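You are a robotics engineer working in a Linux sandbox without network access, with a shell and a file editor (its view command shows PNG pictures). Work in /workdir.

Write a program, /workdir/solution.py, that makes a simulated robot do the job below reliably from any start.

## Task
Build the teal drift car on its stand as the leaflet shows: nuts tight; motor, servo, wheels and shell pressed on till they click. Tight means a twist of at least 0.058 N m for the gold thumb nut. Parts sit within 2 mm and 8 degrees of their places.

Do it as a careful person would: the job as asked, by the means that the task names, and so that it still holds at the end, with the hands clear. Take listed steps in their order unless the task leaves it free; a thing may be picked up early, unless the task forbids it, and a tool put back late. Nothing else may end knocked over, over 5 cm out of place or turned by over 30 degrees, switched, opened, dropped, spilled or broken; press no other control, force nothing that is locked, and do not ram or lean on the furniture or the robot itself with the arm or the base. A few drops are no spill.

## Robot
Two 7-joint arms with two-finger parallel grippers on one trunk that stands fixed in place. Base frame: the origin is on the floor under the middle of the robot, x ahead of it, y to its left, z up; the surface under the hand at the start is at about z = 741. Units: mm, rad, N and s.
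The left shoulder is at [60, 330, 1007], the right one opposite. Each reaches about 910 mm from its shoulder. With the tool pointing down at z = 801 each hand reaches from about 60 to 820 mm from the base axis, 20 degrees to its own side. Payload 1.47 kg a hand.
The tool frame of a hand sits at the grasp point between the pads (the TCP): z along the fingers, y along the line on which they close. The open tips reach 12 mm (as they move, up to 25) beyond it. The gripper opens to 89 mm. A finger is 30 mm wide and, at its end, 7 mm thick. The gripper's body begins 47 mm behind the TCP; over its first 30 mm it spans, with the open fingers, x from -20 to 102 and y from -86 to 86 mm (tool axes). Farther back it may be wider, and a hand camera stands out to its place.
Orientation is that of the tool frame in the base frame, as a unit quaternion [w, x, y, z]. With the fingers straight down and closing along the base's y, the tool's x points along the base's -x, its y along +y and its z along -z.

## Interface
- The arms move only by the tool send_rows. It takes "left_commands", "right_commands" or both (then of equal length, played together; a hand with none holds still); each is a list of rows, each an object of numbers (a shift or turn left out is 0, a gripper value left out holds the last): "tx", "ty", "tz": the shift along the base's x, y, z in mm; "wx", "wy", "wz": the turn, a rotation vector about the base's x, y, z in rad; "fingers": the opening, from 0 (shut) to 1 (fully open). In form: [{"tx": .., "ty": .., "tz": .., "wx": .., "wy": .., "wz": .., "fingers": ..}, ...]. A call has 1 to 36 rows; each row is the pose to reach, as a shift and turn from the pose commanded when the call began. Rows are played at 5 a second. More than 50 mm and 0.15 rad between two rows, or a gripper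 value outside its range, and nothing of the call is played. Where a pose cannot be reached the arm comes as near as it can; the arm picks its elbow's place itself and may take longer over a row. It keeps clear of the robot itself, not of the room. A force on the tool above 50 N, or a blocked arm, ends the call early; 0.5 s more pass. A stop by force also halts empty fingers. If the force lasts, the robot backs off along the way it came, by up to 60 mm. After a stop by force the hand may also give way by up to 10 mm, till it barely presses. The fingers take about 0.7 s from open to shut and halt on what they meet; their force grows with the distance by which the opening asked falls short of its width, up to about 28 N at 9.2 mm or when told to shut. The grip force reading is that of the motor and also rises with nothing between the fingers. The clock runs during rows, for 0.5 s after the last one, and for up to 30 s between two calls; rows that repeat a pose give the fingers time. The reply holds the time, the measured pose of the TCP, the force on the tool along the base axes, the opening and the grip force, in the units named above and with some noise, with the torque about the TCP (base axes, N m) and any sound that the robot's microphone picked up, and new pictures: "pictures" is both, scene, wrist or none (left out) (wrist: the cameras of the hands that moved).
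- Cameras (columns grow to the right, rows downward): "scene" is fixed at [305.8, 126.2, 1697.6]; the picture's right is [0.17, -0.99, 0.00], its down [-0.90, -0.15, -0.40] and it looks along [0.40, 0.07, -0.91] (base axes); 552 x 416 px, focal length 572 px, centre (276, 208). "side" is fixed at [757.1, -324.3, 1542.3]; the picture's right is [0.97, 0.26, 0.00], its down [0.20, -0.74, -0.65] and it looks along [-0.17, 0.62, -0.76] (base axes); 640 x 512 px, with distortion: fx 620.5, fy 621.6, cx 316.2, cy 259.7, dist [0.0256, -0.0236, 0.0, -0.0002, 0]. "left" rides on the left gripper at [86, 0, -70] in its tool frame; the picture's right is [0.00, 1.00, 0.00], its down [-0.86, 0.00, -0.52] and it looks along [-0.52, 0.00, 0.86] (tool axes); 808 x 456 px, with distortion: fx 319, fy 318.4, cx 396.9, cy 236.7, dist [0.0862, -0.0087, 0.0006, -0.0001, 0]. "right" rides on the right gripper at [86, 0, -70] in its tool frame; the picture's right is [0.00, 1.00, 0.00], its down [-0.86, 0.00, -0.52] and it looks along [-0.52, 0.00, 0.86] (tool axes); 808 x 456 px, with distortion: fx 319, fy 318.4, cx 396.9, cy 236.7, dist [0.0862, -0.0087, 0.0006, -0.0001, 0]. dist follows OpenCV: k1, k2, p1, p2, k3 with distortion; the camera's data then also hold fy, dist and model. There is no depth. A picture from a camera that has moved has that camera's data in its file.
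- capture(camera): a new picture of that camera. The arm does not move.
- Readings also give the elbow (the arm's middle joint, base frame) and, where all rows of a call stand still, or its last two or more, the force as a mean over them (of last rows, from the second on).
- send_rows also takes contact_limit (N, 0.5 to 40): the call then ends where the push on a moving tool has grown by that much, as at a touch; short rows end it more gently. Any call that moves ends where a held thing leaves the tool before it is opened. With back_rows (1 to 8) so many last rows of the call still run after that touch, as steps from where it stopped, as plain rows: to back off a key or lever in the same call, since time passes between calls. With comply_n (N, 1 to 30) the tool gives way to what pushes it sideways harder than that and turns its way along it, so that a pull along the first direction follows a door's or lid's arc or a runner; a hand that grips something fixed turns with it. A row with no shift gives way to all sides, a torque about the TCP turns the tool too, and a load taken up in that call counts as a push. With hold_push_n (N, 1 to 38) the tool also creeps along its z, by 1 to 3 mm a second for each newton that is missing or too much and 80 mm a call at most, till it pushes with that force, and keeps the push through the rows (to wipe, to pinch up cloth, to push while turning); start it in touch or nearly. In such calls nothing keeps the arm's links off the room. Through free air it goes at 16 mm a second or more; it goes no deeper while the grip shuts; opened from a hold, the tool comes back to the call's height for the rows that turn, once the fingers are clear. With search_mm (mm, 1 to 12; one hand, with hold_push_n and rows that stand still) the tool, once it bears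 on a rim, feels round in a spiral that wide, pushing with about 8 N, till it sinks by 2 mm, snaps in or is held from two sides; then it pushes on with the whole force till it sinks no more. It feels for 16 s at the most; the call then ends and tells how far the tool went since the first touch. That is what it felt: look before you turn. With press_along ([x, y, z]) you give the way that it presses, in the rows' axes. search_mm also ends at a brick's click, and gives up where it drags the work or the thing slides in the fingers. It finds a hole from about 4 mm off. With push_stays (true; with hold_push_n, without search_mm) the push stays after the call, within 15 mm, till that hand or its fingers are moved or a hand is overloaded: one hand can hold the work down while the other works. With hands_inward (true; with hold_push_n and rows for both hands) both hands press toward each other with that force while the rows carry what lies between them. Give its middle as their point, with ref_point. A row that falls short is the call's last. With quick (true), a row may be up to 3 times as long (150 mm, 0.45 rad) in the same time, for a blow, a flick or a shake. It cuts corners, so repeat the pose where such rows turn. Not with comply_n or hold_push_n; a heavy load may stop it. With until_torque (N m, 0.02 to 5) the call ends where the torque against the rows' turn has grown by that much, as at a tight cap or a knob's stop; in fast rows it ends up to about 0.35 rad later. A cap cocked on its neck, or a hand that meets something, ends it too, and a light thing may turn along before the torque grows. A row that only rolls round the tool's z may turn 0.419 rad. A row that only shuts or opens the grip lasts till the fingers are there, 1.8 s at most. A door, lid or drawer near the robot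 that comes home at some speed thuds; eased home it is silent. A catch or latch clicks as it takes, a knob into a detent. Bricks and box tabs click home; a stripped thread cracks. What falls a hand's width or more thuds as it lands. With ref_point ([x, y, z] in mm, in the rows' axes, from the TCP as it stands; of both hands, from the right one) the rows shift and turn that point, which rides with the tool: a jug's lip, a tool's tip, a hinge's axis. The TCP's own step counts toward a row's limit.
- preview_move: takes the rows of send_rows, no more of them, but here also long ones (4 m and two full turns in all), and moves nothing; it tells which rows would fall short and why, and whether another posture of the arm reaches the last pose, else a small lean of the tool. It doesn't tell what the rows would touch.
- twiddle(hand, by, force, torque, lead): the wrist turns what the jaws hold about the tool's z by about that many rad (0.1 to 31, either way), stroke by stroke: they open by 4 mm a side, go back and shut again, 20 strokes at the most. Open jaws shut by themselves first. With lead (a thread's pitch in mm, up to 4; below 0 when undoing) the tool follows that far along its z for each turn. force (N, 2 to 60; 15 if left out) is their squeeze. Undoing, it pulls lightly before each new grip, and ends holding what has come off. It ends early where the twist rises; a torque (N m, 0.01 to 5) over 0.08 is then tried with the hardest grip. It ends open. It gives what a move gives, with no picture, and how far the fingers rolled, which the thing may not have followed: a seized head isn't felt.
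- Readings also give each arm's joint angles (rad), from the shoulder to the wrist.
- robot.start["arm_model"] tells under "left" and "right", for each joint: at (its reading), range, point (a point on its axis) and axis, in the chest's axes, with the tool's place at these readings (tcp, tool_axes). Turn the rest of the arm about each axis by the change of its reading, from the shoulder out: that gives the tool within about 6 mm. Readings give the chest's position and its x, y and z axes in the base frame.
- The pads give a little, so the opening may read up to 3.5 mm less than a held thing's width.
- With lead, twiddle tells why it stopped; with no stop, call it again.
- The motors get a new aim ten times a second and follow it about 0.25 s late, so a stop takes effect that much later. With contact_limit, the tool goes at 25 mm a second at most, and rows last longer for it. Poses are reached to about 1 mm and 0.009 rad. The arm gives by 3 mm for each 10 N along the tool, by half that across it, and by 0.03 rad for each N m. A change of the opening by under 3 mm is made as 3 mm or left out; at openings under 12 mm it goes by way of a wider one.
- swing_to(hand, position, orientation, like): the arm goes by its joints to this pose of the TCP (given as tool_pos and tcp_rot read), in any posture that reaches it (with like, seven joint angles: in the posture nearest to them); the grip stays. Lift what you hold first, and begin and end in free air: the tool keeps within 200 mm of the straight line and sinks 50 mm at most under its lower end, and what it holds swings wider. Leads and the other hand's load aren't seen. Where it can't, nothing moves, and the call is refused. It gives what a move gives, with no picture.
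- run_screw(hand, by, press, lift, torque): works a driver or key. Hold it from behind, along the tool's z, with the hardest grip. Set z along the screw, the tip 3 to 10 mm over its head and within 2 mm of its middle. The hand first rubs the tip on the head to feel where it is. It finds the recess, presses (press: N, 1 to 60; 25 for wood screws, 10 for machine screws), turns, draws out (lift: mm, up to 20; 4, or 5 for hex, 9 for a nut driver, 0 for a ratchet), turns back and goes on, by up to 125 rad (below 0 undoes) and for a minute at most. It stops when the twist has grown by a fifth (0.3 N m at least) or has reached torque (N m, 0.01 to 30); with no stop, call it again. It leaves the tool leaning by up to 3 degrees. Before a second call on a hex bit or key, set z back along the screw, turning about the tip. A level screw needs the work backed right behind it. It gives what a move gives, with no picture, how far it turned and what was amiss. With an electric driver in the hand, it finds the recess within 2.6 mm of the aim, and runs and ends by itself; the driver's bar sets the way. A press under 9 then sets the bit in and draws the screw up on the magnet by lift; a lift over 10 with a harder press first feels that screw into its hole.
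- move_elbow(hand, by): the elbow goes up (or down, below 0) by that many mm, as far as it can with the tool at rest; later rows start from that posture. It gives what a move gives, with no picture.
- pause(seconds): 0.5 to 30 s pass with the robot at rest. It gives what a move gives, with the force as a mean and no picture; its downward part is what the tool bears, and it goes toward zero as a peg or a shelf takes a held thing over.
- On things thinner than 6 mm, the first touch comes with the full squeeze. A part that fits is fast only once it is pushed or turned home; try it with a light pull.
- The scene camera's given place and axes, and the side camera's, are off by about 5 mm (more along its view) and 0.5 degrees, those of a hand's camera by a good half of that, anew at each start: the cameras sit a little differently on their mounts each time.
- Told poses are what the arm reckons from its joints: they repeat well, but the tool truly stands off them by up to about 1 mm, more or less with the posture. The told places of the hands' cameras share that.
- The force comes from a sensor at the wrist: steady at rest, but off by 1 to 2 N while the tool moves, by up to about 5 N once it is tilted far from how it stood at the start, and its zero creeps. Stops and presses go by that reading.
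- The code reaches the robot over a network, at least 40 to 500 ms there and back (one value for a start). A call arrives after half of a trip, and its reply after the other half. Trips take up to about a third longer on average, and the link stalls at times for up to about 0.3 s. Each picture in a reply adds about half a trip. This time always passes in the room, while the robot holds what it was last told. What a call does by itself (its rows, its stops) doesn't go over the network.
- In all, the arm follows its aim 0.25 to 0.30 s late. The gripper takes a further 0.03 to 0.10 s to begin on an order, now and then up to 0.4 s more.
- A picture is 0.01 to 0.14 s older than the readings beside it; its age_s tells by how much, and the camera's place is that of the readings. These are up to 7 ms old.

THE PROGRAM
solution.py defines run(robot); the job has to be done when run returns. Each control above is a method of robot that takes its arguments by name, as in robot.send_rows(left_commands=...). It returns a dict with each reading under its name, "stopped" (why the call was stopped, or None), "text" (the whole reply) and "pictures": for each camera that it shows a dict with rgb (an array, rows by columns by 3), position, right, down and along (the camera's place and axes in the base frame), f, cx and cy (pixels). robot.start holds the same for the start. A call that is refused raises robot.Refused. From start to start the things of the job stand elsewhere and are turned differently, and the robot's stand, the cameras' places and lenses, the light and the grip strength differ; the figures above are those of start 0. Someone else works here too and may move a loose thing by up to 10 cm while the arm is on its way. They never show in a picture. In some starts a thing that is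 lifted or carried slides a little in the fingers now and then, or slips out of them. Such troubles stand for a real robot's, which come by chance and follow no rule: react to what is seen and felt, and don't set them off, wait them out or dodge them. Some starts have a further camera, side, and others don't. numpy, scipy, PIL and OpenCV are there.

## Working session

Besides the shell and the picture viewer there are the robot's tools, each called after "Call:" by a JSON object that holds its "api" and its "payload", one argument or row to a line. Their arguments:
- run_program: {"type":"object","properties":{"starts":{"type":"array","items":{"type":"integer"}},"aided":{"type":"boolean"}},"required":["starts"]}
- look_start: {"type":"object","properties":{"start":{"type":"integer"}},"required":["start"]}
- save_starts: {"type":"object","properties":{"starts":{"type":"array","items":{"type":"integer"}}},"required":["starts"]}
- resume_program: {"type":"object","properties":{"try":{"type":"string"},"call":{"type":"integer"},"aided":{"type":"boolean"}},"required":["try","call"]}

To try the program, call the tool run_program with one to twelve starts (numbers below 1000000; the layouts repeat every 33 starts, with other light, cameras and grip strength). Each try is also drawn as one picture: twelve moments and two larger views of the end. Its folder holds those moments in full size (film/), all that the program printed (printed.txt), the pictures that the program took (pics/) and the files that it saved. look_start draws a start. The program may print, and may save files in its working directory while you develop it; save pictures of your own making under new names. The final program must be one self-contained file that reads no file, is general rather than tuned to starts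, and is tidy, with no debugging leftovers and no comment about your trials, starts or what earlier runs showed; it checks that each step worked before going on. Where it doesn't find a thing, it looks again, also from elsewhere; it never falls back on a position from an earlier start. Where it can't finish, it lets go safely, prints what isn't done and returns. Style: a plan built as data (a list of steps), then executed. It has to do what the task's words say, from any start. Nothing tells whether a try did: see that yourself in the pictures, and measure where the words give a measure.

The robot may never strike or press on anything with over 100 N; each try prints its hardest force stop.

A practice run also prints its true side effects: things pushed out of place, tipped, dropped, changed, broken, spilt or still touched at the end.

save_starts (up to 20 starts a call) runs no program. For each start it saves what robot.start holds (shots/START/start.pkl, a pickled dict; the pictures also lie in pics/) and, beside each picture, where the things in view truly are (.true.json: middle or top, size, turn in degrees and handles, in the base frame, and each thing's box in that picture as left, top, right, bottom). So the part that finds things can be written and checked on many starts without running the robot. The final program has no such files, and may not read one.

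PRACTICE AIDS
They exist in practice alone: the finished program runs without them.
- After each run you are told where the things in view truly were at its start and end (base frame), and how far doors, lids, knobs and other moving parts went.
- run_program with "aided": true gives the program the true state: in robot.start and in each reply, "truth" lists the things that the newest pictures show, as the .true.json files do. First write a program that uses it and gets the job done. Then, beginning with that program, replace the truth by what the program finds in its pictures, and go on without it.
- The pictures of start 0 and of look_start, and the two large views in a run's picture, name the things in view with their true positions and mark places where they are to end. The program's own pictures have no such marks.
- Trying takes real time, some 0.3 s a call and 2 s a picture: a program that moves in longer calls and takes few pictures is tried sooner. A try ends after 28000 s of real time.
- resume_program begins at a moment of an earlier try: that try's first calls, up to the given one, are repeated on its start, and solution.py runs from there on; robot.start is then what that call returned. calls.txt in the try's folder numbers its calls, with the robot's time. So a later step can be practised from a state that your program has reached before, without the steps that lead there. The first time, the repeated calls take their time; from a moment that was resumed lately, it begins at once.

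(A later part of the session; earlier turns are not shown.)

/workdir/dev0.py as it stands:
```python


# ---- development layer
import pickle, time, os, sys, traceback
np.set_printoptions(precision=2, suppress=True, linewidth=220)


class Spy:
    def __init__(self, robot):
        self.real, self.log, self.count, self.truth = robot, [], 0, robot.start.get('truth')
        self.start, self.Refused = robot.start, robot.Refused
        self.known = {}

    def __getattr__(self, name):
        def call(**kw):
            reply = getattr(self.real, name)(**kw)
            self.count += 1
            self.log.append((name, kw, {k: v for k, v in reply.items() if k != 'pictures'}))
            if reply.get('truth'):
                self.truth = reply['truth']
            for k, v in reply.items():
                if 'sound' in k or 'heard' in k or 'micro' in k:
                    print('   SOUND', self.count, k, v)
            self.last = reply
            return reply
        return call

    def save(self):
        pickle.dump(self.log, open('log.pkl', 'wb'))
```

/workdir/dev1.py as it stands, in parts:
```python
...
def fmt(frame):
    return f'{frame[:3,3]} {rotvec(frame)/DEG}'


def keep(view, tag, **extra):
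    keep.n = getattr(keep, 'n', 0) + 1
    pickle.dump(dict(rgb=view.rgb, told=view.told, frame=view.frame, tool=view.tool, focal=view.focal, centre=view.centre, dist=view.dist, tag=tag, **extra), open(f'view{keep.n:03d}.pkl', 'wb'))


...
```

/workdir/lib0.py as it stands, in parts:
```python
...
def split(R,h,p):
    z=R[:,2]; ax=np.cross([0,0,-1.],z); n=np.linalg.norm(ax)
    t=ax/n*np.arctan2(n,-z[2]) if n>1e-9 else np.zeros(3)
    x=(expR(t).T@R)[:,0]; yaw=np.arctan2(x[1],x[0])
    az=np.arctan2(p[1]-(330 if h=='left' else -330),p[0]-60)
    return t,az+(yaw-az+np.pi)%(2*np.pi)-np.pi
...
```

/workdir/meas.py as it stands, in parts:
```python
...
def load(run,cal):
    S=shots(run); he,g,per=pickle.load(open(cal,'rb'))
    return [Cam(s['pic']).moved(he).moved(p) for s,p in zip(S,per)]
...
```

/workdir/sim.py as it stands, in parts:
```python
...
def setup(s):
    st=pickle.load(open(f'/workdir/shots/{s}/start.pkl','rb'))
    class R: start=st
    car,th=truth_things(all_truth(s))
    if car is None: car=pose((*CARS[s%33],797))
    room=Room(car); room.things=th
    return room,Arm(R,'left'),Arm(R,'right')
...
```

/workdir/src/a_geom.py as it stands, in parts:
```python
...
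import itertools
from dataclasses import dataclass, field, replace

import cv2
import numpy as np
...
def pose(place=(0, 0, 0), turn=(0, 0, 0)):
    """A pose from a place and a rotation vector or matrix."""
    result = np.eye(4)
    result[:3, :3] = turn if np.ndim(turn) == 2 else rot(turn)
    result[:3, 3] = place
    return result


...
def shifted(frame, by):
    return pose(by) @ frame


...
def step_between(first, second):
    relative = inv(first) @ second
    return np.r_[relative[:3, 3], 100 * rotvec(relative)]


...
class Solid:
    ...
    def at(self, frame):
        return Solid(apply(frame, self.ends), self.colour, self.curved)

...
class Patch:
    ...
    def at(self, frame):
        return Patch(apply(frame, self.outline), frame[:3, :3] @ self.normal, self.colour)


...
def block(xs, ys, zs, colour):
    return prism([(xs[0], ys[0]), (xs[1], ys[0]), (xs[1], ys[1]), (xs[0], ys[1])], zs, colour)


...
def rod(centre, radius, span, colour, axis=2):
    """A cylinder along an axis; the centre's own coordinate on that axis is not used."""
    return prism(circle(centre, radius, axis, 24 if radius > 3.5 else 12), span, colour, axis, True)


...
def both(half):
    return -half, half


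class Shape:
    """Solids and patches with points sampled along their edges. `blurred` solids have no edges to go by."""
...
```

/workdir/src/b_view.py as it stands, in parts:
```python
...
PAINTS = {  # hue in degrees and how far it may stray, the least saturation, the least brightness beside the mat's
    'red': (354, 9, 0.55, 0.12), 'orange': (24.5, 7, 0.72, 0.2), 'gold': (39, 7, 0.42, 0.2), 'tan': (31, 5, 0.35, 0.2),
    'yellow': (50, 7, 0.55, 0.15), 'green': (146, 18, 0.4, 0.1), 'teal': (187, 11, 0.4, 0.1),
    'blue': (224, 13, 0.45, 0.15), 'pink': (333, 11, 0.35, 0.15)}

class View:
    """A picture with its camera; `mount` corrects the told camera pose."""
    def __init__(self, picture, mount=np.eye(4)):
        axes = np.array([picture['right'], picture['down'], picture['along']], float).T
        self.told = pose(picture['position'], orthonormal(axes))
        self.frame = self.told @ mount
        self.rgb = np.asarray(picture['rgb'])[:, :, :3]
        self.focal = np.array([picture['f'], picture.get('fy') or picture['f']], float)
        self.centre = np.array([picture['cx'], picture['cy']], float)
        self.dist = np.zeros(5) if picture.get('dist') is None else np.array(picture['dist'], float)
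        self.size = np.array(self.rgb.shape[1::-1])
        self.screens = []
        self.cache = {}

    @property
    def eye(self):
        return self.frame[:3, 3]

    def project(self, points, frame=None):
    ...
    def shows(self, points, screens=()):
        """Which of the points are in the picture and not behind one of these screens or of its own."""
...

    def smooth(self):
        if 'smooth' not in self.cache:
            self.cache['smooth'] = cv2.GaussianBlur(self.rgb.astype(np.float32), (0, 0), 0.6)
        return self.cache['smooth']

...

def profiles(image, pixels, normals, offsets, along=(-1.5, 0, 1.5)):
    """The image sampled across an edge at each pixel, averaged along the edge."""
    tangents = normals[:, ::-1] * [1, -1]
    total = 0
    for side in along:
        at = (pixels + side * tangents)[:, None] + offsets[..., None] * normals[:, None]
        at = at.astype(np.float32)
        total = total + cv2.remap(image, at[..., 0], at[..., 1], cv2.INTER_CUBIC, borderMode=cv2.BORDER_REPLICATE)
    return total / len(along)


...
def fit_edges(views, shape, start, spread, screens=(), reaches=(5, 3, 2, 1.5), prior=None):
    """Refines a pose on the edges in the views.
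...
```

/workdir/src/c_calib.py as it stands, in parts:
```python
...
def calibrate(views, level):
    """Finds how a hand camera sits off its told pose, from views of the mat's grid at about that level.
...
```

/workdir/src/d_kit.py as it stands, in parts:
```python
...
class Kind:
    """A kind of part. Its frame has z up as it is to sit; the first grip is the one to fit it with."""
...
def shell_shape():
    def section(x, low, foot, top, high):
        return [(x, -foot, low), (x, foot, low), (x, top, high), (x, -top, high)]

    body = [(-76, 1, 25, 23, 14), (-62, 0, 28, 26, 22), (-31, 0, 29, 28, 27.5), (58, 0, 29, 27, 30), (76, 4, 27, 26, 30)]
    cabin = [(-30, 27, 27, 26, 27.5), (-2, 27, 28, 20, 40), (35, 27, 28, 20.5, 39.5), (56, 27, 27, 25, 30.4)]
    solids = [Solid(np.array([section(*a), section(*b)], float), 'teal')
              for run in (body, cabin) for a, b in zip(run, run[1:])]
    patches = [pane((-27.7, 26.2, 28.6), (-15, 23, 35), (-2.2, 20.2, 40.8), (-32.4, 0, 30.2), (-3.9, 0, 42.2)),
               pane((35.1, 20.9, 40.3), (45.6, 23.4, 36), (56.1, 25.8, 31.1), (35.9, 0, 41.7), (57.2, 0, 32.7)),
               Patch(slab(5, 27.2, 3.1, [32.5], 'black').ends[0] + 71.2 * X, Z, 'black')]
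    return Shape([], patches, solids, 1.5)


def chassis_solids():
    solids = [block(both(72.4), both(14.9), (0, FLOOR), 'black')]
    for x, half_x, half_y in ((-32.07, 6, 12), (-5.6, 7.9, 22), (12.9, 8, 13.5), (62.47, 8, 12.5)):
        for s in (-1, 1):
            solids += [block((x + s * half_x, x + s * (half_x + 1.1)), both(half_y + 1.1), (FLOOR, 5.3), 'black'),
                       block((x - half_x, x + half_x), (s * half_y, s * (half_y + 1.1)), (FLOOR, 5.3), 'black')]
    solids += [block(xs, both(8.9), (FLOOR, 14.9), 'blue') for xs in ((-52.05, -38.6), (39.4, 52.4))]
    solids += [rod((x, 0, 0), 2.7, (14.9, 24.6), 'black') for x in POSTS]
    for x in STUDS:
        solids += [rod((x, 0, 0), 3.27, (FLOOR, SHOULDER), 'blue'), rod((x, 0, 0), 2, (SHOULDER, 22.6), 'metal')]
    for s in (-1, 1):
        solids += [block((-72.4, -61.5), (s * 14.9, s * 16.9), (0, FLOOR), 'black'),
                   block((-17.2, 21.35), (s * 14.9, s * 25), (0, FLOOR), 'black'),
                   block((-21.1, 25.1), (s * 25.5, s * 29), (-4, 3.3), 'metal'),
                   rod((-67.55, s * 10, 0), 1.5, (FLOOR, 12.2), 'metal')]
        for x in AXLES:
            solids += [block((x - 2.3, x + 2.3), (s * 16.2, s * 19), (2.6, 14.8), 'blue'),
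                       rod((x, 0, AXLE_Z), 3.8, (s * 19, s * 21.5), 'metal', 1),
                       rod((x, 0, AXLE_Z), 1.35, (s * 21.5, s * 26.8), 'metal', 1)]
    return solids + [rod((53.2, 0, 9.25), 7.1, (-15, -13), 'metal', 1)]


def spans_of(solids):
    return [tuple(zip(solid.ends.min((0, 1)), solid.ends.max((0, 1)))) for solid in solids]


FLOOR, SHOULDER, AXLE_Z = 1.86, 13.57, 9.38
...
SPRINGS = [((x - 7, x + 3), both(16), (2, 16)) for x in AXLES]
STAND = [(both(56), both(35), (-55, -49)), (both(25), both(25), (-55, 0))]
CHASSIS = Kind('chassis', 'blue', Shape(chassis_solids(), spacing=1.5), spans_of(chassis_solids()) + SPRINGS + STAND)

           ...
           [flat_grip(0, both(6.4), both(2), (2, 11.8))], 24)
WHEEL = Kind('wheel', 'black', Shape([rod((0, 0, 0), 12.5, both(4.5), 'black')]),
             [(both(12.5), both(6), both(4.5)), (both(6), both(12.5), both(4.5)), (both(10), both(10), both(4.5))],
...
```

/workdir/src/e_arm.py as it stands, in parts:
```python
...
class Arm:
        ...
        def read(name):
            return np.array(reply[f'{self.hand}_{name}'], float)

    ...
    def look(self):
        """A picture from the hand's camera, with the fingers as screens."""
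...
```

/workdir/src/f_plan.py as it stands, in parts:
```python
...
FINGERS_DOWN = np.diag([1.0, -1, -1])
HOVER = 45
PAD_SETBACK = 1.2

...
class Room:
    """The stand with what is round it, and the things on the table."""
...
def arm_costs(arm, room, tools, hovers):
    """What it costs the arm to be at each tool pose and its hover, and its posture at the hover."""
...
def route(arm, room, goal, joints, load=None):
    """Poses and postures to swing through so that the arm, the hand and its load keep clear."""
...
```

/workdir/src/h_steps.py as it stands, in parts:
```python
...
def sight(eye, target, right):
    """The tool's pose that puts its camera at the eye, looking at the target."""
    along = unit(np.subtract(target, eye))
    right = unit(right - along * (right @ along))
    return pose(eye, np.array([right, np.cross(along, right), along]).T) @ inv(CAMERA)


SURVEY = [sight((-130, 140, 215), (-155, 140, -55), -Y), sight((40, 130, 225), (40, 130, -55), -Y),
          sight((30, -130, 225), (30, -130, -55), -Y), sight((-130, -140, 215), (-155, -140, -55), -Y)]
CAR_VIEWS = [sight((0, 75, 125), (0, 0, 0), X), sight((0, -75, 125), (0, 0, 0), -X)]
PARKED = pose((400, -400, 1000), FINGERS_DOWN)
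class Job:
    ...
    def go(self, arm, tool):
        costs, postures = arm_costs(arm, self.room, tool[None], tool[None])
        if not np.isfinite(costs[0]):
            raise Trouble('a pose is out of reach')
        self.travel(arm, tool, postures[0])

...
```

```bash
cd /workdir && python3 - <<'E'
s=open('src/b_view.py').read()
s=s.replace("""'teal': (187, 11, 0.4, 0.1),
    'blue': (224, 13, 0.45, 0.15), 'pink': (333, 11, 0.35, 0.15)}""","""'teal': (187, 11, 0.4, 0.1),
    'azure': (209, 7, 0.6, 0.2), 'blue': (226, 10, 0.45, 0.15), 'pink': (333, 11, 0.35, 0.15)}""")
i=s.index("    def smooth(self):"); j=s.index("def profiles(")
s=s[:i]+'''    @lru_cache(12)
    def smooth(self):
        return cv2.GaussianBlur(self.rgb.astype(np.float32), (0, 0), 0.6)

    @lru_cache(12)
    def hsv(self):
        """Hue, saturation and brightness, taken against the grey of the mat."""
        pixels = self.smooth()[::4, ::4].reshape(-1, 3)
        top = pixels.max(1)
        grey = pixels[(np.ptp(pixels, axis=1) <= 0.3 * top) & (top >= np.median(top))]
        white = np.median(grey, axis=0) if len(grey) else np.full(3, 150, np.float32)
        return cv2.split(cv2.cvtColor(self.smooth() / white, cv2.COLOR_RGB2HSV))

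    @lru_cache(60)
    def match(self, colour):
        """How well each pixel has that colour, from 0 to 1."""
        hue, saturation, value = self.hsv()
        if colour == 'black':
            tests = [(0.6 - value) / 0.2, (0.14 - saturation * value) / 0.05]
        elif colour in PAINTS:
            middle, stray, vivid, bright = PAINTS[colour]
            tests = [2 - abs((hue - middle + 180) % 360 - 180) / (0.7 * stray),
                     0.5 + (saturation - vivid) / 0.2, 2 * value / bright - 1]
        else:
            tests = [(value - 0.2) / 0.2, (0.45 - saturation) / 0.2]
        return np.clip(np.minimum.reduce(tests), 0, 1)


'''+s[j:]
s=s.replace("        self.cache = {}\n","")
open('src/b_view.py','w').write(s)
s=open('src/a_geom.py').read()
s=s.replace("from dataclasses import dataclass, field, replace\n","from dataclasses import dataclass, field, replace\nfrom functools import lru_cache\n")
open('src/a_geom.py','w').write(s)
s=open('src/d_kit.py').read()
s=s.replace("(FLOOR, 14.9), 'blue')","(FLOOR, 14.9), 'azure')").replace("(FLOOR, SHOULDER), 'blue')","(FLOOR, SHOULDER), 'azure')").replace("(2.6, 14.8), 'blue')","(2.6, 14.8), 'azure')")
s=s.replace("""CHASSIS = Kind('chassis', 'blue', Shape(chassis_solids(), spacing=1.5), spans_of(chassis_solids()) + SPRINGS + STAND)""",
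"""CHASSIS = Kind('chassis', 'black', Shape(chassis_solids(), [], [block(*span, 'metal') for span in STAND], 1.5),
               spans_of(chassis_solids()) + SPRINGS + STAND)""")
s=s.replace("WHEEL = Kind('wheel', 'black', Shape([rod((0, 0, 0), 12.5, both(4.5), 'black')]),","WHEEL = Kind('wheel', 'black', Shape([rod((0, 0, 0), 12.25, both(4.25), 'black')]),")
s=s.replace("    return Shape([], patches, solids, 1.5)","    return Shape([], [patch.at(pose(-1.2 * Z)) for patch in patches], solids, 1.5)")
open('src/d_kit.py','w').write(s)
E
cat > src/g_find.py <<'E'


# ---------------------------------------------------------------- finding things

def sampled(image, pixels):
    pixels = pixels.astype(np.float32)
    return cv2.remap(image, pixels[..., 0], pixels[..., 1], cv2.INTER_LINEAR)


def find_car(view):
    """The chassis as a dark cross with two blue blocks on it; its pose and how much of its outline shows."""
    def grid(xs, ys, z):
        return [(x, y, z) for x in xs for y in ys]

    blocks = grid((-50, -41, 42, 50), (-6, 0, 6), 14.9)
    plate = grid((-68, -58, -32, -8, 12, 34, 62), (-10, 10), FLOOR) + grid((-8, 12), (-19, 19), FLOOR)
    beside = grid((-80, 80), (-10, 10), 0) + grid((-62, 66), (-25, 25), 0)
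    places = np.array(grid(range(540, 820, 3), range(20, 330, 3), TABLE_LEVEL + Room.STAND_HEIGHT), float)
    scores = sum(sign * sampled(view.match(colour), view.project(places[:, None] + points)).mean(1)
                 for sign, colour, points in ((2, 'azure', blocks), (1, 'black', plate), (-1, 'black', beside)))
    return fit_edges([view], CHASSIS.shape, pose(places[scores.argmax()]), (4, 4, 1, 0.5, 0.5, 3), reaches=(3, 2, 1.5))
E
python3 - <<'E'
s=open('/workdir/src/f_plan.py').read()
s=s.replace("HOVER = 45\n","TABLE_LEVEL = 742\nHOVER = 45\n")
open('/workdir/src/f_plan.py','w').write(s)
E
cat > exp.py <<'E'

OVERVIEW = sight((620, 170, 1120), (640, 170, 742), -Y)

def run(robot):
    robot = Spy(robot)
    try:
        job = Job(robot); job.room = Room(pose((655, 125, 797)))
        job.go(job.right, PARKED)
        job.go(job.left, OVERVIEW)
        v = job.left.look(); keep(v, 'overview')
        car, share = find_car(v)
        print('car', fmt(car), share)
        job.room = Room(pose((*car[:2, 3], 797)))
        views = []
        for tool in SURVEY + CAR_VIEWS:
            job.go(job.left, shifted(tool, job.room.car[:3, 3]))
            views.append(job.left.look())
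        mount, level, count = calibrate(views, job.room.level)
        for v in views:
            v.frame = v.told @ mount; keep(v, 'survey', level=level, car=job.room.car, width=job.left.width)
        print('mount', step_between(np.eye(4), mount), level, count, robot.count, job.left.text[:15])
    except Exception:
        traceback.print_exc(file=sys.stdout)
    robot.save()
E
./build.sh dev0.py dev1.py exp.py
cat > t.py <<'E'
exec(open('sim.py').read().split("if __name__")[0])
OVERVIEW = sight((620, 170, 1120), (640, 170, 742), -Y)
for s in range(33):
    st=pickle.load(open(f'/workdir/shots/{s}/start.pkl','rb'))
    room,L,Rr=setup(s); r=Room(pose((655,125,797)))
    out=[]
    for cam in ('left','scene'):
        f,share=find_car(View(st['pictures'][cam])); out.append(f'{cam} {f[:2,3]-room.car[:2,3]} {share:.2f}')
    for arm,goal in ((Rr,PARKED),(L,OVERVIEW)):
        c,p=arm_costs(arm,r,goal[None],goal[None])
        try: n=len(route(arm,r,goal,p[0]))
        except Trouble as e: n=e
        out.append(f'{c[0]:.1f} {n}')
    print(s,*out)
E
python3 t.py
```

```text
0 left [-3.37  0.63] 0.50 scene [1.22 7.8 ] 0.61 0.0 1 0.3 2
1 left [-3.15 -1.01] 0.63 scene [-4.05  8.79] 0.64 0.0 1 0.3 no clear way for the arm
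2 left [ 0.55 -1.78] 0.31 scene [-2.5  -0.98] 0.73 0.0 1 0.3 1
3 left [ 1.26 -0.01] 0.71 scene [-10.87   4.81] 0.61 0.0 1 0.3 2
4 left [-3.28  2.42] 0.60 scene [-7.8   9.68] 0.61 0.0 1 0.3 2
5 left [-4.71  2.59] 0.20 scene [-12.87  -2.84] 0.70 0.0 1 0.3 1
6 left [-4.79 -1.54] 0.58 scene [-1.16  1.52] 0.63 0.0 1 0.3 2
7 left [-7.99  0.51] 0.25 scene [ 9.73 -3.55] 0.72 0.0 1 0.3 1
8 left [-9.26  0.91] 0.51 scene [-6.75 -0.95] 0.69 0.0 1 0.3 2
9 left [-1.13 -1.84] 0.76 scene [-0.42 -0.04] 0.61 0.0 1 0.3 2
10 left [-4.3  -2.17] 0.65 scene [13.23 -7.9 ] 0.66 0.0 1 0.3 no clear way for the arm
11 left [-0.79  0.97] 0.69 scene [-5.53  8.36] 0.72 0.0 1 0.3 no clear way for the arm
12 left [ 6.74 -4.48] 0.53 scene [7.82 3.37] 0.73 0.0 1 0.3 no clear way for the arm
13 left [-2.  -1.3] 0.71 scene [-2.29 -2.68] 0.74 0.0 1 0.3 2
14 left [-1.75 -4.73] 0.59 scene [-5.84  3.66] 0.65 0.0 1 0.3 2
15 left [-4.85  2.21] 0.64 scene [-0.9   2.85] 0.61 0.0 1 0.3 2
16 left [-2.21  1.12] 0.74 scene [-7.64  4.13] 0.70 0.0 1 0.3 1
17 left [-1.69  0.08] 0.74 scene [-4.72  3.09] 0.63 0.0 1 0.3 2
18 left [1.85 1.49] 0.64 scene [-0.82 -8.6 ] 0.75 0.0 1 0.3 1
19 left [ 2.08 -1.76] 0.70 scene [-13.15  -1.52] 0.66 0.0 1 0.3 2
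20 left [-2.19  0.65] 0.42 scene [6.04 2.44] 0.61 0.0 1 0.3 1
21 left [2.63 5.07] 0.70 scene [-3.25  7.29] 0.66 0.0 1 0.3 2
22 left [-1.42  3.21] 0.61 scene [-5.99  7.97] 0.63 0.0 1 0.3 2
23 left [-3.86  1.1 ] 0.73 scene [-4.39 -3.89] 0.61 0.0 1 0.3 no clear way for the arm
24 left [-6.62  4.68] 0.56 scene [ 1.57 -8.43] 0.56 0.0 1 0.3 1
25 left [-2.26 -1.06] 0.55 scene [-0.46  6.95] 0.66 0.0 1 0.3 1
26 left [-2.34 -0.63] 0.61 scene [-10.41   4.37] 0.66 0.0 1 0.3 1
27 left [-3.85  0.19] 0.66 scene [ 5.36 -2.13] 0.65 0.0 1 0.3 no clear way for the arm
28 left [-1.66  2.39] 0.64 scene [-10.63  -4.28] 0.71 0.0 1 0.3 no clear way for the arm
29 left [1.42 1.51] 0.66 scene [ 5.69 -3.08] 0.72 0.0 1 0.3 2
30 left [-21.77   1.57] 0.33 scene [ 6.69 -4.62] 0.72 0.0 1 0.3 1
31 left [-3.51  4.86] 0.57 scene [-4.7   8.46] 0.73 0.0 1 0.3 1
32 left [ 2.64 -1.57] 0.59 scene [-3.08  4.63] 0.59 0.0 1 0.3 1
```

```bash
cd /workdir && wc -l src/*.py *.py && cat build.sh
```

```text
   200 src/a_geom.py
   178 src/b_view.py
    60 src/c_calib.py
   149 src/d_kit.py
   229 src/e_arm.py
   272 src/f_plan.py
    21 src/g_find.py
    72 src/h_steps.py
     4 L.py
    27 armfit.py
    23 cam0.py
    24 col.py
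    29 dev0.py
   176 dev1.py
    22 dim_ch.py
    28 dim_parts.py
    23 dim_shell.py
    39 dims.py
    20 dv.py
    24 exp.py
    50 gridcal.py
   110 lib0.py
    13 meas.py
    11 mont.py
    19 orth.py
    59 sim.py
  1410 solution.py
    29 stiff.py
    14 t.py
    19 t2.py
     7 util.py
  3361 total
#!/bin/bash
# build.sh [dev files...] -> solution.py
cd /workdir; cat src/*.py "$@" > solution.py
```

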